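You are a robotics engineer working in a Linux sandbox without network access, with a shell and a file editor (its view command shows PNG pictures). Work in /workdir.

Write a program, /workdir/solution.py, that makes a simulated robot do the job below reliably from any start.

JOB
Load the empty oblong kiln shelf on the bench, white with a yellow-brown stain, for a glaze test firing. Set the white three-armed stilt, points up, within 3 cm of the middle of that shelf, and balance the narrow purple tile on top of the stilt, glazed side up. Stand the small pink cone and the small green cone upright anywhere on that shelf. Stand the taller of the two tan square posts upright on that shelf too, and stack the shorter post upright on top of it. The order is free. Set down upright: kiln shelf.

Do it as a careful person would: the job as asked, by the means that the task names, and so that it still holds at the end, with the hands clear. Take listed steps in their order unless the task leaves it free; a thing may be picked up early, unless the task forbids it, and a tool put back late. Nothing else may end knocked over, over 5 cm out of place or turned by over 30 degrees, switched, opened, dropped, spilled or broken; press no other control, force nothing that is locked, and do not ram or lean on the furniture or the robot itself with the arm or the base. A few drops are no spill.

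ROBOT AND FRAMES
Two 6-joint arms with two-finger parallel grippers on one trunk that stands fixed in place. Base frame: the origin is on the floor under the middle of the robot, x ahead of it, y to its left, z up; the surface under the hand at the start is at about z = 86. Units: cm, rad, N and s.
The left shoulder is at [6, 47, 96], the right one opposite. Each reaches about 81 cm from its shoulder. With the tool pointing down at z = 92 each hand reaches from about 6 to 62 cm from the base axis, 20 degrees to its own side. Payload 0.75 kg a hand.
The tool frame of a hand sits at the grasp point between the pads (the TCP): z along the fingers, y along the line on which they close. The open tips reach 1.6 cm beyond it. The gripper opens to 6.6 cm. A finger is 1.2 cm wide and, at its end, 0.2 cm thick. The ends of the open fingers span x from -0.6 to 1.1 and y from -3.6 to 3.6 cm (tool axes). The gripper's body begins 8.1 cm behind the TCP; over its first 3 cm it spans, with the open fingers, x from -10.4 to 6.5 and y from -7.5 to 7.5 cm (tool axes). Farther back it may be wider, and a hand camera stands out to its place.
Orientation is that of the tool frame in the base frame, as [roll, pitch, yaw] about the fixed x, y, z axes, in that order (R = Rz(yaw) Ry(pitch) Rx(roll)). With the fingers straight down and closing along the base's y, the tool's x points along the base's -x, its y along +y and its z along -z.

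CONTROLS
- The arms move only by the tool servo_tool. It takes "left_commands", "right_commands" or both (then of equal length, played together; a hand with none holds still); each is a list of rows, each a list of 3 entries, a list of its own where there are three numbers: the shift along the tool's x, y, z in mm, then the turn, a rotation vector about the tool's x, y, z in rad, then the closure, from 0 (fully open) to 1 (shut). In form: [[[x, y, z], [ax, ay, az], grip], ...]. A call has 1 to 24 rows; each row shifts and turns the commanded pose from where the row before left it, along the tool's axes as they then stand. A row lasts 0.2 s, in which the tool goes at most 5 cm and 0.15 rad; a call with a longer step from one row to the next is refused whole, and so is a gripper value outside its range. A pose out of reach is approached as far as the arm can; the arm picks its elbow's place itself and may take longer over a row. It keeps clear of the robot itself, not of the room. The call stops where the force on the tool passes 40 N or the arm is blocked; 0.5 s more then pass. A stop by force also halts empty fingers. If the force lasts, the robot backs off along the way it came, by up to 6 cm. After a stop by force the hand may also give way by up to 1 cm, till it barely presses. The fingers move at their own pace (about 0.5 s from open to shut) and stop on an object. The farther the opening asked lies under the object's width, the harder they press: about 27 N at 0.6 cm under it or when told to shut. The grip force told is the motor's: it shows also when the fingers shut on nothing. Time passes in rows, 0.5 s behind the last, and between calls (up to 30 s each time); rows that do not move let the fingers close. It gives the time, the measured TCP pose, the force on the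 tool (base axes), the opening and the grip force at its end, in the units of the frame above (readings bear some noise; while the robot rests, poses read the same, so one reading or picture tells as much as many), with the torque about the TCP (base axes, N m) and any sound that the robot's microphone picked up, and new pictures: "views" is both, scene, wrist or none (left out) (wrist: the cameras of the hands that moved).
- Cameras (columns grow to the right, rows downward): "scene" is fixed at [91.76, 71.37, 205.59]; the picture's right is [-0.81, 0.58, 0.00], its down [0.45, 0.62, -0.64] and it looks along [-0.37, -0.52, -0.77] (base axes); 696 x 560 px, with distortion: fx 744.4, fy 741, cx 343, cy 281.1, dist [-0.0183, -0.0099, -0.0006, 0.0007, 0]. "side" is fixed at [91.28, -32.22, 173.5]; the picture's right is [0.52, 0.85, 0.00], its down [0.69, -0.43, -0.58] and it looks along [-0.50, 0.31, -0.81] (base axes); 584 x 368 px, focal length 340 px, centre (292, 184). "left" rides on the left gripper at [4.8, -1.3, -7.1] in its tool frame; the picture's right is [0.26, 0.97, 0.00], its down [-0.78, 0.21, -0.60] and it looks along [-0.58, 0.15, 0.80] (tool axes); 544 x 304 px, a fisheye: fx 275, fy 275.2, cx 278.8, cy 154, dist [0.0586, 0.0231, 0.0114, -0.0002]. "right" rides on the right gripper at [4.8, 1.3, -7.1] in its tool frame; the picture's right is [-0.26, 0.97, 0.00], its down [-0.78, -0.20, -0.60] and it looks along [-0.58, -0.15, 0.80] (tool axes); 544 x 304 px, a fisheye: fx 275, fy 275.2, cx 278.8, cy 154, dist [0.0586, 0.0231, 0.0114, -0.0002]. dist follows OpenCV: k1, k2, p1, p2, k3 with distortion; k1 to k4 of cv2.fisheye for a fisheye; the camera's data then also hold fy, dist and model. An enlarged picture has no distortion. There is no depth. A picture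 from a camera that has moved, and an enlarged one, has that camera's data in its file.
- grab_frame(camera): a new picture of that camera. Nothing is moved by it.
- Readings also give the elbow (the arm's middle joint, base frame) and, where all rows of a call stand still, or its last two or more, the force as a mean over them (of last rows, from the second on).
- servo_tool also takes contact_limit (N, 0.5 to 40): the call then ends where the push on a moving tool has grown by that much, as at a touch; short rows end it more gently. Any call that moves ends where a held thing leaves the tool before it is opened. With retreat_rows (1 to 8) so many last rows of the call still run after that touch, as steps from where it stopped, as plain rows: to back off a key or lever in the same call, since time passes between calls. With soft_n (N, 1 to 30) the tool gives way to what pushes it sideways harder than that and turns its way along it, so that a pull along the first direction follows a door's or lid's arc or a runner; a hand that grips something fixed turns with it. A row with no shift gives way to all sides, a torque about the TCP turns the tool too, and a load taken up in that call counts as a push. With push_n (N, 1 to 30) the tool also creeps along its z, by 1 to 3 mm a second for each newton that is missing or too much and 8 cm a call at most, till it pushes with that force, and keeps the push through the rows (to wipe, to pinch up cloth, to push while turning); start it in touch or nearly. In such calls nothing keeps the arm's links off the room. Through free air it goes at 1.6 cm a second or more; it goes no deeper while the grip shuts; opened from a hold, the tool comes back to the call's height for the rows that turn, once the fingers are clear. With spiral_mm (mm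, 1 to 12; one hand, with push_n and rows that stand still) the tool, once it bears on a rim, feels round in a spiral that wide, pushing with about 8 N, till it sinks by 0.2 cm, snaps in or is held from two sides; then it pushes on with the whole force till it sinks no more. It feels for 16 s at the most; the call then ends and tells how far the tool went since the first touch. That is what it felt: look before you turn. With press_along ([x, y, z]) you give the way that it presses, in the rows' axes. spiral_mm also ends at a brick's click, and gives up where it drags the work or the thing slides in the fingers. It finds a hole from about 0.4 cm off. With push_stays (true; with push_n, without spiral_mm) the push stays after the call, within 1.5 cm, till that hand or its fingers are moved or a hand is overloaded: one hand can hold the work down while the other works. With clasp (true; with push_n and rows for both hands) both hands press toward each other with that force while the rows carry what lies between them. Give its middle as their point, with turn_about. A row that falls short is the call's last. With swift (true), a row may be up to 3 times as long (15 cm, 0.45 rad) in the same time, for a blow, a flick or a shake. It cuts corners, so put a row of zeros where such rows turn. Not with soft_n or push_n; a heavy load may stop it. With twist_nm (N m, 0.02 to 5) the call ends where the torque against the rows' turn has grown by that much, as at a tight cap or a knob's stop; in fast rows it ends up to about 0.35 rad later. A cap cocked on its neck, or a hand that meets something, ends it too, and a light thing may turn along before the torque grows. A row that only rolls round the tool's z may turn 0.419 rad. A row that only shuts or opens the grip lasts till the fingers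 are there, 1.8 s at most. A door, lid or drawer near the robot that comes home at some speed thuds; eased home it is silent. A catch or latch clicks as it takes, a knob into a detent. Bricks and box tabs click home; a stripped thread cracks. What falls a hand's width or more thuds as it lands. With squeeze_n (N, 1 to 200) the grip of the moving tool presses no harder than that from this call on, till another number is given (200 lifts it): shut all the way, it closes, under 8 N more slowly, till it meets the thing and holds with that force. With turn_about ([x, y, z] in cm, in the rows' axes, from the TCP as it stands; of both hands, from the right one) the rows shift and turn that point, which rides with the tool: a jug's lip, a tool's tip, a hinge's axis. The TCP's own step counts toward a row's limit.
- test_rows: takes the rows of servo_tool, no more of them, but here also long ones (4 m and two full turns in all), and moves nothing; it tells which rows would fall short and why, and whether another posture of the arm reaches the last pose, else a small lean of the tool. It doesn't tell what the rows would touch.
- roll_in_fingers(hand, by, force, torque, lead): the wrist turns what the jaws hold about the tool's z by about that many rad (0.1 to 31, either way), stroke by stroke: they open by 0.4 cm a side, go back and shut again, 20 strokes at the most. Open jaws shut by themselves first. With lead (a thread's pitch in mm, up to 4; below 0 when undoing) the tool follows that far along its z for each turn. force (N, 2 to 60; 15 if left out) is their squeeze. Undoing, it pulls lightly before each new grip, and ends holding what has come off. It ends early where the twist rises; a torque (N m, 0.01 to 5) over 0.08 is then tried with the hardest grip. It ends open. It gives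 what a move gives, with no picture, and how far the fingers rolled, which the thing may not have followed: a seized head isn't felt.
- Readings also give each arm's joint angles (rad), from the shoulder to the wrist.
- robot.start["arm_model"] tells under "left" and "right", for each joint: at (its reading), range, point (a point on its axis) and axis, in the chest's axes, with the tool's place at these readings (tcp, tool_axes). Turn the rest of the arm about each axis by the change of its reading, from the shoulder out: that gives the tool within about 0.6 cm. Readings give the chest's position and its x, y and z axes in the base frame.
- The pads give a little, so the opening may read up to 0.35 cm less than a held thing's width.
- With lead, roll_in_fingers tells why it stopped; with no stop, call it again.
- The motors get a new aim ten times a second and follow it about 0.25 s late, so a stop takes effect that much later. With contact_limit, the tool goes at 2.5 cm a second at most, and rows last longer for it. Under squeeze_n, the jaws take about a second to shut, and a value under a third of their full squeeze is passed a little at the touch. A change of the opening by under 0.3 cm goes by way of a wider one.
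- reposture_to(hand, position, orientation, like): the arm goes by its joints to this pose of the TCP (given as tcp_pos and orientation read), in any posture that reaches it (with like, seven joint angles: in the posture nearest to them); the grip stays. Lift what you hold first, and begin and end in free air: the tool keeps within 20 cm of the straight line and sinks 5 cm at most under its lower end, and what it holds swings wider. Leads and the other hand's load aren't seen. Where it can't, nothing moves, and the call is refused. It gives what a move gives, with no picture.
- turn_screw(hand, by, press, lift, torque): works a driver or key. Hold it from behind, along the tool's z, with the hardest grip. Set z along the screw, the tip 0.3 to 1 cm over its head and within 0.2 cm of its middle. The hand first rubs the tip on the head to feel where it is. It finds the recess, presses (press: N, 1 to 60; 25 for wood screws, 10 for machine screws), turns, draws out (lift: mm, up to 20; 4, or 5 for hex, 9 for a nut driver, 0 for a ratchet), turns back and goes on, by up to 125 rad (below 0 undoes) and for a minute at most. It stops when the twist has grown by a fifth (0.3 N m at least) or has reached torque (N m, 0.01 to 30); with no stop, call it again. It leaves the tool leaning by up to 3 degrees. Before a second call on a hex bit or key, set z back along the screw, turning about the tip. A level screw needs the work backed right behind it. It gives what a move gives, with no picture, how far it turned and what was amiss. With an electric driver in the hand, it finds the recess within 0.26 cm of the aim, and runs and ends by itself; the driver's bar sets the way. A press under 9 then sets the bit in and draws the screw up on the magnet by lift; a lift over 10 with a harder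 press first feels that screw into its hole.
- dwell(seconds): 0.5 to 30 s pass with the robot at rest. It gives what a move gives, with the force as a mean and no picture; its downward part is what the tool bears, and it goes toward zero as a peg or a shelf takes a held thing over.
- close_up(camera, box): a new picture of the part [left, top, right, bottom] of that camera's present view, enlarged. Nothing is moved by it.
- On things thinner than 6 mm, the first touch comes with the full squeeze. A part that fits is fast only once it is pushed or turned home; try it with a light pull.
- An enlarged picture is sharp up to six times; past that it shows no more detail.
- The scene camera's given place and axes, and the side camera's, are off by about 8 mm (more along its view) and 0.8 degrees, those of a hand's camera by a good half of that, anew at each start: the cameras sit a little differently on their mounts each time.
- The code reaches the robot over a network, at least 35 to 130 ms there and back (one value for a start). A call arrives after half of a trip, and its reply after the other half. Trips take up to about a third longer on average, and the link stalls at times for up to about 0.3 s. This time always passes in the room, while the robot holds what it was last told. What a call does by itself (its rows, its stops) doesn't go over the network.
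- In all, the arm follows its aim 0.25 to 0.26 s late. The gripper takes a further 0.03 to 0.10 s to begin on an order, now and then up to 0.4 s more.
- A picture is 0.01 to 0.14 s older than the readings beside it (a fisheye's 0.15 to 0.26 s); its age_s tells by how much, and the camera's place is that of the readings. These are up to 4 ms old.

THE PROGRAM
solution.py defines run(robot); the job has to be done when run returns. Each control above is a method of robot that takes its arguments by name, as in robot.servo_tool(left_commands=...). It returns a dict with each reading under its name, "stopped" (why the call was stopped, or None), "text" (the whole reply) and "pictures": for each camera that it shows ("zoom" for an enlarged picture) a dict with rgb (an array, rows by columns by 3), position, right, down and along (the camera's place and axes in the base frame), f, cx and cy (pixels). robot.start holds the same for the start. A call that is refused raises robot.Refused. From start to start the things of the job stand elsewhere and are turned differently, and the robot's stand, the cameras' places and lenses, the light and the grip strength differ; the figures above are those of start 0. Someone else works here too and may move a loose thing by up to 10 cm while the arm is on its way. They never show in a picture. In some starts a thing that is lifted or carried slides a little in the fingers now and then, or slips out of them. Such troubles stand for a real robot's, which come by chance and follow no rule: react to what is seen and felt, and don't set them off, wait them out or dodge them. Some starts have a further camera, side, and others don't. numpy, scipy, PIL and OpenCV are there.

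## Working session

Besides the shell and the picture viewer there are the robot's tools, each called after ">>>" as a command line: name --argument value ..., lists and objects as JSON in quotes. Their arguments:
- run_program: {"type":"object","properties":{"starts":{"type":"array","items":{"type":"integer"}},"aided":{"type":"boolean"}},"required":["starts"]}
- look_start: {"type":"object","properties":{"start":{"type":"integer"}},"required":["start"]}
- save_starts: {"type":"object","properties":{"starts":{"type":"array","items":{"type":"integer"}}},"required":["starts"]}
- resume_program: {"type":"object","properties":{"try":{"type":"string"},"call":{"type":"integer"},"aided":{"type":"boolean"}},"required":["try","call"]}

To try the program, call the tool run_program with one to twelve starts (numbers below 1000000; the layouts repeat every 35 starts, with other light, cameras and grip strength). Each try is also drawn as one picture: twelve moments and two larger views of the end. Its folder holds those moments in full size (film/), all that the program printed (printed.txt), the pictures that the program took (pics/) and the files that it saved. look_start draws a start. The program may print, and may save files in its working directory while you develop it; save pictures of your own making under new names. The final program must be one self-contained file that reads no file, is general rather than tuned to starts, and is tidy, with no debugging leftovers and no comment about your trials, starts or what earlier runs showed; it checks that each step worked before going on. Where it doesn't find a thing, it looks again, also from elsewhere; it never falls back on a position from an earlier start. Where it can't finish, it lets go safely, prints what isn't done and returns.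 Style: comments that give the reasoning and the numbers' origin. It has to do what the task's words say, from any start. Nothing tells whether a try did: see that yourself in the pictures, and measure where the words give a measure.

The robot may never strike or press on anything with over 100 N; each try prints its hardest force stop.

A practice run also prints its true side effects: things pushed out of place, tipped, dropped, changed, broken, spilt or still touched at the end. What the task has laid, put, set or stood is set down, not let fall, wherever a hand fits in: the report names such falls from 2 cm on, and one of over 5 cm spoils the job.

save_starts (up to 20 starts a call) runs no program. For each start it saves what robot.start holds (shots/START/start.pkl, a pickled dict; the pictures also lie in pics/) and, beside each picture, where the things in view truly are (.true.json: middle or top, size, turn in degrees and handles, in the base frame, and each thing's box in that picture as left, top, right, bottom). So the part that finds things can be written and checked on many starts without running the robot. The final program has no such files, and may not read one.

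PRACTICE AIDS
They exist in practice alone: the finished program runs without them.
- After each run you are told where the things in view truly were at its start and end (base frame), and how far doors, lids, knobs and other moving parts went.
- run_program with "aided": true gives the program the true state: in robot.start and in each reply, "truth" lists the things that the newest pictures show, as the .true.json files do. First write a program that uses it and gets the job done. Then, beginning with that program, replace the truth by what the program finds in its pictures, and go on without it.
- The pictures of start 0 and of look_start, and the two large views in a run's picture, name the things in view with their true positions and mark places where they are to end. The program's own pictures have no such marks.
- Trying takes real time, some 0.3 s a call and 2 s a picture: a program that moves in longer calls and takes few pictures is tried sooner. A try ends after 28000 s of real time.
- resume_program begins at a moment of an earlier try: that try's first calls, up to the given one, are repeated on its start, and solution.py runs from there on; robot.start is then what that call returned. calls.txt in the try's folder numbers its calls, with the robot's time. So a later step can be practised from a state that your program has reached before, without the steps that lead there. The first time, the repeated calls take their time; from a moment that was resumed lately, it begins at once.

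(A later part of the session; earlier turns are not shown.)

```bash
cd /workdir; sed -n 25,90p runs/033_start5440/log.txt | cut -c1-220; cat dev/dbg.py; cat dev/an62.py
```

```text
  74.0   scene v007 c43
  74.0   scene v008 c44 [25.6  16.84 88.  ]
  74.0    check stilt True q0.94 s1.00 [0. 0. 0.] [0. 0. 0.] 
  74.0 PLAN stilt 6.8 0s left (25.60 16.84 86.00 y12) -> (68.14 5.10 88.20 y135) lean 46 at [2.1  0.   0.55] c44
  76.2   gap 3.6 -> 3.58 c45
  90.0   look left v009 c51 was off [-0.12  0.26 -0.02] [ 0.14 -0.12 -0.04] deg sd 0.02 
  90.0    check stilt True q0.87 s1.00 [0.03 0.   0.  ] [-0.  0.  0.] 
  90.0   move left [29.97 17.75 92.05] first None miss [ 0.02 -0.07  0.38] 0.4 deg calls 0 lead [0. 0. 0. 0. 0. 0.]
  93.9   move left [28.38 17.42 88.2 ] first [0.27 0.07 0.42] miss [ 0.1  -0.01  0.02] 0.2 deg calls 2 lead [-2. -3. -2. -1.  2.  0.]
  94.7   look left v010 c55 was off [-0.01 -0.01 -0.02] [ 0.06 -0.16 -0.05] deg sd 0.01 
  94.7    check stilt True q0.84 s0.69 [0.02 0.   0.  ] [ 0.   -0.    0.18] 
  97.4   move left [27.7  17.28 86.55] first [ 0.07  0.06 -0.01] miss [ 0.07  0.06 -0.01] 0.3 deg calls 1 lead [-1. -2. -1. -1.  1.  0.]
  98.8       TRUTH stilt [25.8 16.6 87.2] y13.0 t0 foot 86.0
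  98.8   gap 0 -> 1.11 c57
 101.0       TRUTH stilt [25.7 16.5 89.3] y13.0 t1 foot 88.0
 101.0   move left [27.63 17.22 88.85] first [0.11 0.12 0.21] miss [0.11 0.12 0.21] 0.4 deg calls 1 lead [-0. -1. -1. -0.  1.  0.]
 101.8   look left v011 c60 was off [-0.01 -0.   -0.02] [-0.08  0.02  0.02] deg sd 0.02 
 101.8   scene v012 c61 [27.74 16.96 88.54]
 101.8    in hand 0.00/0.00 0.71/0.29 u 0.45/0.09 0.00/0.00 n142 [ 0.56  0.1  -0.66] [-4.08 22.22  2.94] gap 1.11 (26.99 16.64 87.32 y13 t22.4)
 101.8  replan stilt inf 0s
 106.0       TRUTH stilt [26.5 15.8 90.9] y0.0 t1 foot 89.6
 106.0   follow left 11.0 miss [0.13 0.13 0.33] q [ 0.69  0.58  1.42  0.53  1.78 -2.52]
 106.8   look left v013 c64 was off [0.01 0.03 0.02] [-0.02 -0.05  0.07] deg sd 0.02 
 106.8   scene v014 c65 [28.59 15.84 90.13]
 106.8    in hand 0.24/0.33 0.00/0.00 u 0.24/0.33 0.00/0.00 n155 [ 0.  0. -0.] [0. 0. 0.] gap 1.11 (27.78 15.70 88.92 y-0 t21.9)
 110.7       TRUTH stilt [26.6 16.  91.1] y0.0 t1 foot 89.8
 110.7   move left [28.49 16.07 90.55] first None miss [ 0.03 -0.13  0.1 ] 0.3 deg calls 2 lead [-2. -7. -1. -0.  1. -0.]
 112.9       TRUTH stilt [26.6 15.9 89.3] y0.0 t1 foot 88.0
 112.9   move left [28.49 16.07 88.75] first [-0.01 -0.01  0.14] miss [-0.01 -0.01  0.14] 0.2 deg calls 1 lead [-1. -4. -0. -0.  1. -0.]
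 114.3       TRUTH stilt [26.6 15.9 88.7] y0.0 t1 foot 87.4
 115.5   move left [28.49 16.07 88.19] first None miss [-0.1  -0.01  0.05] 0.2 deg calls 2 lead [-1. -4. -2.  0.  2.  1.]
 116.9       TRUTH stilt [26.7 15.9 87.2] y0.0 t0 foot 86.0
 116.9   gap 3.6 -> 3.57 c71
 119.9   move left [30.95 15.97 93.71] first [0.15 0.01 0.2 ] miss [0.15 0.01 0.2 ] 0.2 deg calls 1 lead [-0. -2. -1.  0.  1.  1.]
 120.8   look left v015 c74 was off [-0.04  0.02 -0.  ] [ 0.01 -0.05 -0.05] deg sd 0.03 
 120.8    search stilt (26.42 15.95 86.00 y-0) 2.3s
 120.8    check stilt True q0.49 s1.00 [-1.27  0.04  0.  ] [ 0.    0.   -0.18] 
 120.8 TROUBLE the stilt is not where it was c74
 127.1   move left [ 34.02  15.73 100.43] first [-0.16  0.22  0.38] miss [-0.16  0.22  0.38] 0.7 deg calls 1 lead [-0. -1. -0.  0.  1.  0.]
 127.1 TROUBLE the left arm has no free way c75
 134.1   move left [ 35.    15.49 102.  ] first [-0.95  1.47  1.08] miss [-0.99  1.51  0.45] 5.7 deg calls 5 lead [0. 0. 0. 0. 0. 0.]
 134.1 TROUBLE the left arm has no free way c80
 135.6   move left [ 36.17  13.99 102.  ] first [-0.24  0.41  0.5 ] miss [-0.24  0.41  0.5 ] 0.7 deg calls 1 lead [0. 0. 0. 0. 0. 0.]
 135.6 TROUBLE the left arm has no free way c81
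 137.0   move left [ 36.6  13.6 102. ] first [-0.26  0.47  0.64] miss [-0.26  0.47  0.64] 1.4 deg calls 1 lead [0. 0. 0. 0. 0. 0.]
 137.0 TROUBLE the left arm has no free way c82
 138.7   move left [ 37.1   13.17 102.  ] first [-0.19  0.44  0.47] miss [-0.19  0.44  0.47] 0.9 deg calls 1 lead [0. 0. 0. 0. 0. 0.]
 138.7 TROUBLE the left arm has no free way c83
 140.2   move left [ 37.47  12.76 102.  ] first [-0.15  0.36  0.78] miss [-0.15  0.36  0.78] 0.8 deg calls 1 lead [0. 0. 0. 0. 0. 0.]
 140.2 TROUBLE the left arm has no free way c84
 146.7   move left [ 37.91  12.45 102.  ] first [0.22 0.33 2.4 ] miss [0.21 0.37 1.97] 3.4 deg calls 5 lead [0. 0. 0. 0. 0. 0.]
 146.7 TROUBLE the left arm has no free way c89
 153.6   move left [ 38.48  12.21 102.  ] first [1.13 0.78 6.74] miss [1.07 0.78 6.27] 12.0 deg calls 5 lead [0. 0. 0. 0. 0. 0.]
 153.6 TROUBLE the left arm has no free way c94
 161.8   move left [ 40.43  11.92 102.  ] first [1.2  2.33 8.86] miss [3.04 1.19 9.08] 19.7 deg calls 5 lead [0. 0. 0. 0. 0. 0.]
 173.8   scene v016 c103
 173.8   scene v017 c104 [26.42 15.95 88.  ]
 173.8    check stilt True q0.90 s1.00 [0. 0. 0.] [0. 0. 0.] 
 173.8 PLAN stilt 6.8 0s left (26.42 15.95 86.00 y-0) -> (68.14 5.10 88.20 y-75) lean 50 at [-1.35 -2.34  0.57] c104
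 173.8   gap 3.6 -> 3.57 c104
 182.6   look left v018 c108 was off [ 0.17  0.   -0.03] [-0.   -0.03  0.1 ] deg sd 0.02 
 182.6    check stilt True q0.97 s1.00 [0.15 0.04 0.  ] [0.  0.  0.1] 
 184.3   move left [23.93 11.44 92.07] first None miss [ 0.09 -0.03  0.15] 0.6 deg calls 1 lead [0. 0. 0. 0. 0. 0.]
 186.7   move left [24.83 13.   88.2 ] first [ 0.02 -0.09  0.2 ] miss [ 0.02 -0.09  0.2 ] 0.4 deg calls 1 lead [0. 0. 0. 0. 0. 0.]
 187.5   look left v019 c112 was off [ 0.03 -0.06  0.  ] [-0.1  -0.05  0.62] deg sd 0.09 
 187.5    check stilt True q0.90 s0.71 [0.02 0.08 0.  ] [ 0.   -0.    0.08] 


# ======== development logging (not part of the final program) ========
import pickle, time, traceback, os
_LOG = open('log.txt', 'w'); _T0 = time.time(); _S = dict(t=0.0, truth={}, n=0, calls=0, pics=0, job=None)
_NAMES = {'kiln stilt': 'stilt', 'liner tile': 'tile', 'firing cone': 'pink cone', 'guard cone': 'green cone', 'kiln post': 'tall post', 'short kiln post': 'short post', 'half kiln shelf': 'shelf'}
np.set_printoptions(precision=2, suppress=True, linewidth=200)
def log(*a):
    print('%6.1f' % _S['t'], *a, file=_LOG, flush=True)
class _Spy:
    def __init__(self, robot): self.r = robot; self.start = robot.start; self.Refused = robot.Refused; self.see(robot.start)
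    def see(self, r):
        _S['t'] = r.get('time_s', _S['t'])
        for t in r.get('truth') or []:
            if t['name'] in _NAMES and 'centre' in t:
                n = _NAMES[t['name']]; c = np.array(t.get('centre', t.get('top'))); old = _S['truth'].get(n)
                _S.setdefault('raw', {})[n] = (_S['calls'], t)
                if old is None or np.abs(c - old[0]).max() > 0.15 or abs(t.get('yaw', 0) - old[1]) > 2:
                    log('      TRUTH', n, c, 'y%s t%s' % (t.get('yaw'), t.get('tilt')), 'foot', t['foot_top_z'][0])
                    _S['truth'][n] = (c, t.get('yaw', 0))
    def __getattr__(self, k):
        def f(**kw):
            r = getattr(self.r, k)(**kw); _S['calls'] += 1; _S['pics'] += len(r.get('pictures') or {}); self.see(r)
            if r.get('stopped') or 'out of reach' in r['text'] or 'sound' in r['text'].lower():
                log('  CALL', _S['calls'], k, r.get('stopped'), '|', ' | '.join(l for l in r['text'].split('\n') if not l.startswith(('left_', 'right_', 'chest', 'time', 'left joints', 'right joints')))[:500])
            return r
        return f
def _wrap(obj, name, after):
    old = getattr(obj, name) if not isinstance(obj, dict) else obj[name]
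    def new(*a, **k):
        t = time.process_time(); r = old(*a, **k); after(r, time.process_time() - t, *a, **k); return r
    if isinstance(obj, dict): obj[name] = new
    else: setattr(obj, name, new)
def _draw(view, shape, frame, im, col):
    p = view.project(apply(frame, shape.points[shape.visible(apply(inverse(frame), view.frame[:3, 3]))]))
    for q in p.clip(-1e4, 1e4): cv2.circle(im, (int(q[0] * 8), int(q[1] * 8)), 6, col, -1, cv2.LINE_AA, 3)
def _keep(view, tag):
    job = _S['job']; _S['n'] += 1
    d = dict(rgb=cv2.imencode('.png', view.rgb.clip(0, 255).astype(np.uint8))[1], usable=np.packbits(view.usable), frame=view.frame, focal=view.focal, centre=view.centre, lens=view.lens, dist=view.dist, wood=view.wood,
             things=dict(job.world.things), shelf=job.world.shelf, tag=tag, call=_S['calls'],
             held=None if job.held is None else (job.held.name, job.in_hand(), job.held.arm.tool()), gap=job.held and job.held.arm.gap, truth=dict(_S.get('raw', {})))
    pickle.dump(d, open('v%03d.pkl' % _S['n'], 'wb')); return 'v%03d' % _S['n']
def _pp(f): return '(%.2f %.2f %.2f y%.0f%s)' % (*f[:3, 3], yaw_of(f) / DEG, '' if f[2, 2] > 0.9999 else ' t%.1f' % (np.arccos(min(f[2, 2], 1)) / DEG))
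_oc = Arm.calibrate
def _cal(self, tool, cov):
    d = difference(tool, self.tool()); _oc(self, tool, cov)
    _S['cal'] = 'was off %s %s deg sd %.2f' % (d[:3], d[3:] / DEG, np.sqrt(np.trace(cov[:3, :3])))
Arm.calibrate = _cal
_wrap(World, 'look', lambda v, t, w, arm, *a: log('  look', arm.name, _keep(v, 'look'), 'c%d' % _S['calls'], _S.pop('cal', 'NOT LOCATED'), '' if arm.mount is not None else 'NO MOUNT'))
_wrap(World, 'scene', lambda v, t, w, *a: v is not None and log('  scene', _keep(v, 'scene'), 'c%d' % _S['calls'], *a))
_wrap(World, 'map_bench', lambda r, t, w, h: log('map %.0fs' % t, 'shelf', _pp(w.shelf), *[n + _pp(f) for n, f in w.things.items()]))
_wrap(World, 'search', lambda r, t, w, v, n, *a: log('   search', n, r and _pp(w.things[n]), '%.1fs' % t))
_oj = judge
def judge(view, name, frame, others):
    r = _oj(view, name, frame, others); _S.setdefault('judged', []).append(r); return r
_obf = best_fit
def best_fit(*a):
    r = _obf(*a); _S.setdefault('bf', r); return r
_ochk = World.refresh
def _chk(self, view, name, *a, **k):
    old = self.things[name]; _S.pop('bf', None); r = _ochk(self, view, name, *a, **k); new = self.things[name]; d = difference(new, old)
    if r or _S['bf'].share > 0.3: log('   check', name, r, 'q%.2f s%.2f' % _S['bf'][1:], d[:3], d[3:] / DEG, 'LOST' * (name in self.lost))
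    return r
World.refresh = _chk
_owh = Job.refit_held
def _wh(self, view):
    _S['judged'] = []; old = self.held.grasp.tool; was = self.in_hand(); _owh(self, view); new = self.held.grasp.tool; P = pose(np.eye(3), PINCH)
    d = difference(inverse(P) @ inverse(new) @ old @ P, np.eye(4))
    at = lambda f: ' '.join('%.2f/%.2f' % r[1:] for r in [r for r in _S['judged'] if np.allclose(r.frame, f)][-2:])
    log('   in hand', at(self.in_hand()), 'u', at(was), 'n%d' % len(_S['judged']), d[:3], d[3:] / DEG, 'gap', self.held.arm.gap, _pp(self.in_hand()))
Job.refit_held = _wh
_omv = Arm.move
def _mv(self, tool, *a, **k):
    c = _S['calls']; _S['first'] = None; _omv(self, tool, *a, **k)
    log('  move', self.name, apply(tool, PINCH), 'first', _S.get('first'), 'miss', self.miss(tool), '%.1f deg' % (np.linalg.norm(difference(tool, self.tool())[3:]) / DEG), 'calls', _S['calls'] - c, 'lead', (self.lead * 1000).round())
Arm.move = _mv
_ofo = Arm.follow
def _fo(self, path, speed, rest=0):
    _ofo(self, path, speed, rest)
    if 8 < speed < 15: log('  follow', self.name, speed, 'miss', self.miss(self.tool(path[-1])), 'q', self.q)
    else: _S['first'] = self.miss(self.tool(path[-1]))
Arm.follow = _fo
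_wrap(Arm, 'open_to', lambda r, t, arm, g: log('  gap', g, '->', arm.gap, 'c%d' % _S['calls']))
_wrap(globals(), 'plan_thing', lambda p, t, w, arms, n, *m: log('PLAN' if n in w.things else ' replan', n, '%.1f' % p.cost, '%.0fs' % t, *([] if p.goal is None else [p.arm.name, n in w.things and _pp(w.things[n]), '->', _pp(p.goal), 'lean %.0f' % (np.arcsin(-p.grasp.tool[2, 0]) / DEG), 'at', apply(p.grasp.tool, PINCH), 'c%d' % _S['calls']])))
_wrap(Job, 'hunt', lambda r, t, j, n: log('HUNTED', n, j.world.knows(n)))
_wrap(Arm, 'get_in_step', lambda r, t, a: log('  sync', a.name, 'c%d' % _S['calls'], ((a.chain.backward(a.told) - a.q) * 1000).round()))
_oinit = Job.__init__
def _init(self, robot): _S['job'] = self; _oinit(self, robot)
Job.__init__ = _init
_otr = Trouble.__init__
def _tr(self, *a): log('TROUBLE', *a, 'c%d' % _S['calls']); _otr(self, *a)
Trouble.__init__ = _tr
_S['joints'] = []
_opl = Arm.play
def _pl(self, postures, rest):
    q0 = self.q.copy(); _opl(self, postures, rest)
    _S['joints'].append(dict(arm=self.name, aim=self.chain.backward(self.told), q=self.q.copy(), q0=q0, goal=np.array(postures[-1]), way=self.way.copy(), lead=self.lead.copy(), rest=rest, n=len(postures), load=self.load, held=_S['job'].held and _S['job'].held.name, z=apply(self.tool(), PINCH)[2], t=_S['t']))
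Arm.play = _pl
_run = run
def run(robot):
    try: _run(_Spy(robot))
    except Exception:
        log(traceback.format_exc()); print(traceback.format_exc()[-700:])
    w = _S['job'].world; pickle.dump(_S['joints'], open('joints.pkl', 'wb'))
    if w.shelf is not None: log('END shelf', _pp(w.shelf), *[n + _pp(f) for n, f in w.things.items()])
    print('sim %.0f real %.0f cpu %.0f calls %d pics %d' % (_S['t'], time.time() - _T0, time.process_time(), _S['calls'], _S['pics']))
from an22 import *
import lib
w,arms=setup(25); v,d=load_view('030_start4330',59); w.things=dict(d['things']); w.shelf=d['shelf']; name,start,T=d['held']; arm=arms[1]; arm.q=arm.posture(T); arm.gap=d['gap']
tool=inverse(start)@T; print('pinch in thing',apply(tool,PINCH),'lean',np.degrees(np.arcsin(-tool[2,0])),'side',tool[2,1],'q',arm.q)
frames,costs=all_turns(name,*goals_for(w,name)); rc=reach_costs(arm,frames,tool[None])[:,0]; print('goals',len(frames),'reachable',np.isfinite(rc).sum())
i=np.argsort(rc)[:200]; ac=access_cost(w,arm,name,frames[i],frames[i]@tool,opening(2.6,ROOM_TO_LEAVE)); print('access ok',np.isfinite(ac).sum())
print('ground gap',gap_between(hand_shape(3.5),frames[i[:3]]@tool,grounds(w)))
```

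```bash
cd /workdir; cat dev/p7_arm.py; cat dev/p6_chain.py; cat dev/an22.py | head -40
```

```text
# ---------------------------------------------------------------------------
# The hand, in its tool frame, measured in close-ups
# ---------------------------------------------------------------------------

OPEN = 6.6
# The pads slope back by 5 degrees, so the fingers hold with the edges of their tips, which are 1 cm
# long. This is the middle between those edges.
PINCH = np.array([0.35, 0.0, 1.6])
# Slices through a finger: z, the span in x, and the span in y counted from the tip's inner edge.
FINGER = [(1.61, -0.13, 0.83, 0.01, 0.2), (-2.4, -1.55, 1.66, 0.39, 1.9), (-3.6, -2.0, 1.95, 0.5, 2.35),
          (-5.2, -2.75, 2.9, 0.62, 2.6), (-7.5, -2.1, 2.1, 0.7, 2.7)]
# The rail, the wrist and the two camera housings, each with 0.5 cm to spare.
HAND_BODY = [box(-2.7, 2.7, -8, 8, -10.8, -7.2), np.vstack([ring(4.2, -22.5), ring(4.2, -10)])] + [
    [(x, y, z) for x, z in profile for y in (-2.9, 2.9)] for profile in (
        [(2, -7.5), (5.7, -6.2), (6.9, -8), (5.5, -9.6), (2, -9.6)],
        [(-4, -8.3), (-10.4, -8.8), (-12.1, -12), (-7.6, -14.5), (-2, -13.5)])]


def fingers(gap, slices=FINGER):
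    return [[(x, side * (gap / 2 + y), z) for z, x0, x1, y0, y1 in slices for x in (x0, x1) for y in (y0, y1)]
            for side in (-1, 1)]


@functools.cache
def hand_shape(gap):
    return Shape(fingers(gap) + HAND_BODY, spacing=0.55)


def fit_mount(view, gap):
    """Where a hand's camera sits, from the outlines of the open fingers; None if they don't show.

    The view's frame is the camera's given pose in the tool frame, which may be off by over a centimetre.
    """
    shape, given = Shape(fingers(gap, FINGER[:2]), spacing=0.12), view.frame
    shape.blunt[:] = True
    # The model's cut through the fingers is no real edge.
    cut = FINGER[1][0] + 0.05
    seen = shape.visible(given[:3, 3]) & (shape.points[:, 2] > cut)
    points, outward = shape.points[seen], np.cross(shape.tangents[seen], shape.points[seen] - given[:3, 3])
    outward *= 0.12 * np.sign((outward * (shape.first + shape.second)[seen]).sum(1, keepdims=True)) / np.linalg.norm(
        outward, axis=1, keepdims=True)
    # A rough search first, for the shifts that put black just inside the outline and light just outside.
    shifts = np.array(list(itertools.product(np.arange(-1.8, 1.81, 0.18), repeat=3)))
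    level = np.log(view.smooth.max(-1) + 25)
    inside, outside = (sample(level, view.project(points + side * outward - shifts[:, None])) for side in (-1, 1))
    best = (0.85, None)
    for shift in shifts[np.argsort(-ramp(outside - inside, 0, 0.6).mean(1))[[0, 3, 8, 20]]]:
        x = np.r_[shift, np.zeros(3)]
        for reach in (7, 5, 3):
            view.frame = nudged(given, x)
            matches = edge_matches(view, shape, np.eye(4), reach)
            matches = tuple(part[matches[0][:, 2] > cut] for part in matches)
            found = strong(matches, 0.2)
            x, _ = robust_fit(lambda p: edge_misses(view, found, np.eye(4), nudged(given, p)), x,
                              [0.5] * 3 + [0.008] * 3, max(0.15 * reach, 0.5), 4)
        share = (np.abs(edge_misses(view, found, np.eye(4), nudged(given, x))) < 0.8).sum() / len(points)
        if share > best[0]:
            best = (share, nudged(given, x))
    return best[1]


# ---------------------------------------------------------------------------
# Driving an arm
# ---------------------------------------------------------------------------

class Trouble(Exception):
    """A step did not go as planned; the job goes on from a fresh look."""


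# How far the six joints' zeros and the scene camera's frame (shift, turn) may be off.
CALIBRATION_SPREAD = np.array([0.04, 0.02, 0.02, 0.06, 0.04, 0.05, 2.5, 2.5, 0.2, 0.003, 0.003, 0.015])
MOST_LEAD = 0.015       # rad a joint, which presses with 15 to 25 N


class Arm:
    """One arm: what it was last told, what its motors read, and where its tool truly is.

    Postures are motor readings. Poses are in the scene camera's frame, in which the things are known.
    """

    def __init__(self, robot, name):
        self.robot, self.name = robot, name
        self.chain = Chain(robot.start["arm_model"][name], robot.start["chest position"])
        self.read(robot.start)
        self.told, self.grip, self.load = self.reading, 0.0, 0.0
        self.given_mount = inverse(self.reading) @ View(robot.start["pictures"][name]).frame
        # Per joint: the way it last went, where it last went on, and what its aim must lead it by.
        self.way, self.anchor, self.lead = np.zeros(6), self.q.copy(), np.zeros(6)
        self.offsets, self.base, self.mount, self.sightings = np.zeros(6), np.eye(4), None, []
        self.in_step, self.mishaps = False, []

    def read(self, reply):
        turn = Rotation.from_euler("xyz", reply[self.name + "_orientation"]).as_matrix()
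        self.reading = pose(turn, reply[self.name + "_tcp_pos"])
        self.q, self.gap = self.chain.backward(self.reading), reply[self.name + "_finger_gap"]

    def tool(self, q=None):
        return self.base @ self.chain.forward((self.q if q is None else q) + self.offsets)[0]

    def posture(self, tool):
        return self.chain.backward(inverse(self.base) @ tool) - self.offsets

    def calibrate(self, tool, covariance):
        """Takes in a sighting of the tool's true pose. The readings' error is a fixed angle a joint."""
        floor = np.diag([0.06] * 3 + [0.0015] * 3) ** 2
        self.sightings.append((self.q, tool, np.linalg.inv(np.linalg.cholesky(covariance + floor))))
        postures = np.array([sighting[0] for sighting in self.sightings])

        def residuals(x):
            tools = nudged(np.eye(4), x[6:]) @ self.chain.forward(postures + x[:6])[0]
            return np.concatenate([weight @ difference(seen, model)
                                   for model, (_, seen, weight) in zip(tools, self.sightings)])

        # Unweighted rounds first: at the outset every sighting looks like an outlier.
        x, _ = robust_fit(lambda p: residuals(p) / 5, np.zeros(12), CALIBRATION_SPREAD, 10, 1)
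        x, _ = robust_fit(residuals, x, CALIBRATION_SPREAD, 1.5, 6)
        self.offsets, self.base = x[:6], nudged(np.eye(4), x[6:])
        # What is left, such as the bending under a load, holds near this posture.
        model = self.tool()
        rest = floor @ np.linalg.solve(floor + covariance, difference(tool, model))
        self.base = nudged(model, rest) @ inverse(model) @ self.base

    def strain(self, q):
        """Per joint, the aim that makes up for gravity, and how far friction holds the joint back.

        Both grow with the levers; the factors, in mrad, are a least-squares fit of aim less reading.
        """
        frame, elbow, wrist = self.chain.forward(np.r_[0, q[1:]])
        tool, elbow, wrist = np.array([frame[:3, 3], elbow, wrist]) - self.chain.shoulder
        upper, fore, hand = elbow[0], tool[0] - elbow[0], tool[0] - wrist[0]
        sag = [0, -0.62 * upper - 0.35 * fore - 0.38 * self.load * tool[0], -(0.17 + 0.16 * self.load) * fore,
               0.44 * self.chain.mirror * tool[1], -(0.21 + 1.2 * self.load) * hand, 0]
        return 1e-3 * np.array([sag, [2.7, 10.0 + 0.32 * upper + 0.1 * fore, 6.4, 1.1, 3.0, 2.6]])

    def get_in_step(self):
        """Rows count from the pose last commanded, which no reading tells; this makes it a known one."""
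        aim = self.q + self.strain(self.q)[0]
        target = self.chain.forward(aim)[0]
        self.read(self.robot.reposture_to(
            hand=self.name, position=target[:3, 3].tolist(), like=np.insert(aim, 2, 0).tolist(),
            orientation=Rotation.from_matrix(target[:3, :3]).as_euler("xyz").tolist()))
        self.told, self.in_step = target, True

    def lose_step(self, why):
        """After a stop, the robot counts further rows from about where the tool is."""
        self.told, self.in_step = self.reading, False
        raise Trouble(why)

    def send(self, rows):
        in_step, self.in_step = self.in_step, False
        for first in range(0, len(rows), 24):
            reply = self.robot.servo_tool(**{self.name + "_commands": rows[first:first + 24]})
            self.read(reply)
            if reply["stopped"] or "out of reach" in reply["text"]:
                self.lose_step(reply["stopped"] or f"the {self.name} arm fell short")
        self.in_step = in_step

    def rest_rows(self, count):
        return [[[0, 0, 0], [0, 0, 0], self.grip]] * count

    def play(self, postures, rest):
        """One row a posture. Each joint is aimed beyond it by the friction of the way it goes."""
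        # Told to pass a joint's end, or to straighten the elbow beyond 0.6 rad, the robot would stop short
        # without a word and count further rows from there.
        low, high = self.chain.limits.T + [[0.04], [-0.04]]
        low[2] = 0.62
        rows, self.anchor, postures = [], self.q.copy(), np.clip(postures, low, high)
        for q in postures:
            # A step of the encoders, 1.5 mrad, is no reason to turn round.
            moved = np.abs(q - self.anchor) > 0.0016
            self.way[moved], self.anchor[moved] = np.sign(q - self.anchor)[moved], q[moved]
            sag, friction = self.strain(q)
            target = self.chain.forward(np.clip(q + sag + self.way * friction + self.lead, low, high))[0]
            step = difference(target, self.told)
            parts = int(max(np.linalg.norm(step[:3]) / 4.9, np.linalg.norm(step[3:]) / 0.147)) + 1
            for _ in range(parts):
                axes = self.told[:3, :3].T
                rows.append([(10 * axes @ step[:3] / parts).tolist(), (axes @ step[3:] / parts).tolist(), self.grip])
                self.told = nudged(self.told, step / parts)
        self.send(rows + self.rest_rows(rest))
        # Friction and sag leave the tool up to 1.5 cm and 2 degrees off.
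        off = difference(self.reading, self.chain.forward(postures[-1])[0])
        if np.linalg.norm(off[:3]) > 3 or np.linalg.norm(off[3:]) > 4 * DEG:
            self.lose_step(f"the {self.name} arm is not where it was sent")

    def follow(self, path, speed, rest=0):
        """Along closely spaced postures, easing in and out, at up to `speed` cm/s or 0.03 rad a cm."""
        tools = self.chain.forward(path)[0]
        steps = np.array([difference(b, a) for a, b in zip(tools, tools[1:])])
        lengths = np.r_[0, np.cumsum(1e-6 + np.maximum(np.linalg.norm(steps[:, :3], axis=1),
                                                       np.linalg.norm(steps[:, 3:], axis=1) / 0.03))]
        # Easing makes the fastest row 1.5 times the mean; a long way is split over calls.
        rows = 1.5 * lengths[-1] / (0.2 * speed)
        calls = int(rows / 19) + 1
        share = np.linspace(0, 1, int(rows / calls) + 3)[1:]
        self.lead *= 0.5
        for call in range(calls):
            at = (call + share ** 2 * (3 - 2 * share)) / calls * lengths[-1]
            postures = np.array([np.interp(at, lengths, joint) for joint in path.T]).T
            self.play(postures, rest if call == calls - 1 else 1)

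    def line(self, tool):
        """Postures along the straight way from where the tool is to that pose."""
        start = self.tool()
        step = difference(tool, start)
        return self.posture(np.array([nudged(start, share * step) for share in np.linspace(0, 1, 12)]))

    def miss(self, tool):
        """From where the fingertips are to where that pose has them."""
        return apply(tool, PINCH) - apply(self.tool(), PINCH)

    def move(self, tool, speed=6.0, within=0.4, tries=3):
        """Straight to the pose, then corrected till the fingertips are within that many cm of it."""
        goal = self.posture(tool)
        if np.abs(goal - self.q).max() > 0.02:
            self.follow(self.line(tool), speed, 2)
        elif np.linalg.norm(self.miss(tool)) > within:
            self.play([goal], 2)
        for _ in range(tries):
            if np.linalg.norm(self.miss(tool)) < within:
                break
            # A joint that fell short gets more lead; one that went too far mainly has to turn round.
            # The lead is bounded, as the hand may be standing on something.
            error = goal - self.q
            self.lead = (self.lead + np.where(error * self.way > 0, 0.8, 0.4) * error).clip(-MOST_LEAD, MOST_LEAD)
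            self.play([goal], 2)
        if np.linalg.norm(self.miss(tool)) > within and np.abs(self.lead).max() > 0.8 * MOST_LEAD:
            # It does stand on something, and eases off so that the fingers can move without dragging.
            self.lead[:] = 0
            self.play([self.posture(shifted(self.tool(), 0.12 * UP))], 2)

    def open_to(self, gap):
        grip = float(np.clip(1 - gap / OPEN, 0, 1))
        if grip != self.grip:
            self.grip = grip
            self.send(self.rest_rows(3))

    def picture(self):
        """A wide view from the hand, without distortion, with the fingers masked."""
        # The picture is up to 0.26 s old, and the arm creeps for about a second after a move.
        self.send(self.rest_rows(1))
        view = View(self.robot.close_up(camera=self.name, box=[60, 0, 484, 304])["pictures"]["zoom"])
        self.q = self.chain.backward(view.frame @ inverse(self.given_mount))
        view.frame = self.given_mount
        if self.mount is None and self.gap > 6:
            self.mount = fit_mount(view, self.gap)
        view.frame = self.given_mount if self.mount is None else self.mount
        # The fingers are black, and the bench shows through their frames.
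        outline = grow(silhouette(view, Shape(fingers(self.gap)), np.eye(4)), 4)
        view.usable = ~grow(outline & (view.smooth.max(-1) < 75), 3)
        view.frame = self.tool() @ view.frame
        return view


# ---------------------------------------------------------------------------
# An arm's geometry. Joint order: waist, shoulder, elbow, forearm roll, wrist pitch, tool roll.
# ---------------------------------------------------------------------------

JOINTS = [0, 1, 3, 4, 5, 6]     # the readings list a seventh joint, which is fixed
TOOL_IN_LINK = np.array([[0.0, 0, 1], [0, 1, 0], [-1, 0, 0]])


def turns(axis, angles):
    """Rotation matrices about one coordinate axis for an array of angles."""
    angles = np.asarray(angles, float)
    i, j = (axis + 1) % 3, (axis + 2) % 3
    result = np.zeros(angles.shape + (3, 3))
    result[..., axis, axis] = 1
    result[..., i, i] = result[..., j, j] = np.cos(angles)
    result[..., j, i], result[..., i, j] = np.sin(angles), -np.sin(angles)
    return result


def tool_turn(heading, lean):
    """Fingers down, tipped by `lean` toward the heading; the camera is on the side behind."""
    return turns(2, heading) @ turns(1, np.pi / 2 - np.asarray(lean)) @ TOOL_IN_LINK


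def poses(turn, place):
    """Like pose, for arrays."""
    result = np.zeros(np.broadcast_shapes(turn.shape[:-2], np.shape(place)[:-1]) + (4, 4))
    result[..., :3, :3], result[..., :3, 3], result[..., 3, 3] = turn, place, 1
    return result


class Chain:
    """Closed-form kinematics of the arm as its motors see it; works on arrays of postures."""

    def __init__(self, model, chest):
        at, points = np.array(model["at"])[JOINTS], np.array(model["point"])[JOINTS]
        self.limits = np.array(model["range"])[JOINTS]
        self.mirror = np.sign(model["axis"][0][2])
        self.shoulder = points[1] + [0, 0, chest[2]]
        links = np.array([points[2] - points[1], points[4] - points[2], model["tcp"] - points[4]])
        self.lengths = np.linalg.norm(links, axis=1)
        flat = links @ turns(2, self.mirror * at[0])
        self.zero = np.arctan2(-flat[:2, 2], flat[:2, 0]) - [at[1], at[1] + at[2]]

    def forward(self, q):
        """The tool's pose, the elbow and the wrist."""
        q = np.moveaxis(np.asarray(q, float), -1, 0)
        waist = turns(2, self.mirror * q[0])
        upper, fore = waist @ turns(1, self.zero[0] + q[1]), waist @ turns(1, self.zero[1] + q[1] + q[2])
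        hand = fore @ turns(0, self.mirror * q[3]) @ turns(1, q[4]) @ turns(0, self.mirror * q[5])
        elbow = self.shoulder + self.lengths[0] * upper[..., 0]
        wrist = elbow + self.lengths[1] * fore[..., 0]
        return poses(hand @ TOOL_IN_LINK, wrist + self.lengths[2] * hand[..., 0]), elbow, wrist

    def backward(self, tool):
        """The posture with the elbow up and the wrist bent down; out of reach, the arm is straight."""
        hand = tool[..., :3, :3] @ TOOL_IN_LINK.T
        x, y, z = np.moveaxis(tool[..., :3, 3] - self.lengths[2] * hand[..., 0] - self.shoulder, -1, 0)
        a, b = self.lengths[:2]
        azimuth = np.arctan2(y, x)
        bend = np.arccos(np.clip((x * x + y * y + z * z - a * a - b * b) / (2 * a * b), -1, 1))
        upper = np.arctan2(-z, np.hypot(x, y)) - np.arctan2(b * np.sin(bend), a + b * np.cos(bend))
        m = np.swapaxes(turns(2, azimuth) @ turns(1, upper + bend), -1, -2) @ hand
        return np.stack([self.mirror * azimuth, upper - self.zero[0], bend + self.zero[0] - self.zero[1],
                         self.mirror * np.arctan2(m[..., 1, 0], -m[..., 2, 0]),
                         np.arccos(m[..., 0, 0].clip(-1, 1)),
                         self.mirror * np.arctan2(m[..., 0, 1], m[..., 0, 2])], -1)


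from devu import *
cv2.setNumThreads(1)
class R: pass
def setup(s):
    d,T=shot(s); r=R(); r.start=d; w=World(r); w.shelf=T.pop('shelf'); w.things=dict(T)
    w.clutter=Clutter.__new__(Clutter); w.clutter.aside=pickle.load(open('/workdir/dev/clutter.pkl','rb'))[s]
    arms=[Arm(r,h) for h in ('left','right')]
    for a in arms: a.q=parked(a)
    return w,arms
def lean(p,f): 
    t=f@p.grasp.tool; return int(round(np.arcsin(-t[2,0])/DEG))
if __name__=='__main__':
  mode=sys.argv[1]
  for s in map(int,sys.argv[2:]):
    w,arms=setup(s); out=[]; t=time.time(); n=0; tot=0; rng=np.random.default_rng(s+ord(mode[-1]))
    for name in THINGS:
        if len(mode)>1: w.things[name]=w.things[name]@flat_pose(0,0,0,rng.uniform(-1,1)*(0.15 if name=='tile' else 3))
    while not all(map(w.done,THINGS)) and n<14:
        n+=1
        for name in THINGS:
            if w.done(name) or name in SUPPORT and not w.done(SUPPORT[name]): continue
            if mode[0]=='F' and FALLEN[name] and name not in w.__dict__.setdefault('fell',[]):
                w.fell.append(name)
                for k in range(50):
                    f=w.things[name]; f=flat_pose(*(f[:2,3]+[2,0]+rng.normal(0,3,2)),86,rng.uniform(0,7))@FALLEN[name][rng.integers(len(FALLEN[name]))]
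                    if name=='stilt' and s%2: f=w.shelf@flat_pose(*rng.normal(0,2,2),2.2,rng.uniform(0,7))@FALLEN[name][0]; w.things[name]=f; break
                    if gap_between(SHAPES[name],f[None],w.solids(name)+grounds(w)[1:])[0]>1: w.things[name]=f; break
            p=plan_thing(w,arms,name,w.things[name],functools.partial(plan_move,w,arms,name))
            if np.isfinite(p.cost): break
            out.append(name[:4]+':X')
        else: out.append('STUCK'); break
        f=w.things[name]; p.arm.gap=opening(p.grasp.width,ROOM_TO_PICK)
        if free_path(w,p.arm,p.arm.posture(withdrawn(name,f,f@p.grasp.tool))) is None: out.append('NOWAY')
        q,c=carry_path(w,p.arm,name,p.grasp,shifted(f,LIFT*UP),p.goal); fr=q; q=p.arm.posture(fr@p.grasp.tool); h=fr[:,2,3].max()-max(SHELF_Z,p.goal[2,3]); legs=split_at_climbs(fr)
        w.things[name]=w.at_rest(name,p.goal); assert 0.4<p.goal[2,2]<0.95 or displacement(name,p.goal,w.things[name])<0.02,(name,p.goal,w.things[name]); fin=w.done(name); tot+=p.cost
        p.arm.q=p.arm.posture(withdrawn(name,p.goal,p.goal@p.grasp.tool)); pk=parked(p.arm)
        if free_path(w,p.arm,np.r_[p.arm.q[0],pk[1:]]) is None: out.append('NOWAYOUT')
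        p.arm.q=pk
        out.append(f"{name[:2]}{'' if fin else '>'} {p.arm.name[0]} {p.cost:.0f} L{lean(p,p.goal)}"+(f'/{lean(p,f)}' if f[2,2]<0.5 else '')+(f" e{q[-1,2]:.2f}" if q[-1,2]<0.85 else '')+(f" h{h:.0f}" if h>2.6 else '')+' ['+','.join('%d:%.1f'%(len(l),l[-1,2,3]-86) for l in legs)+']')
    print(s,'|'.join(out),'T%.0f %ds'%(tot,time.time()-t),flush=True)
```

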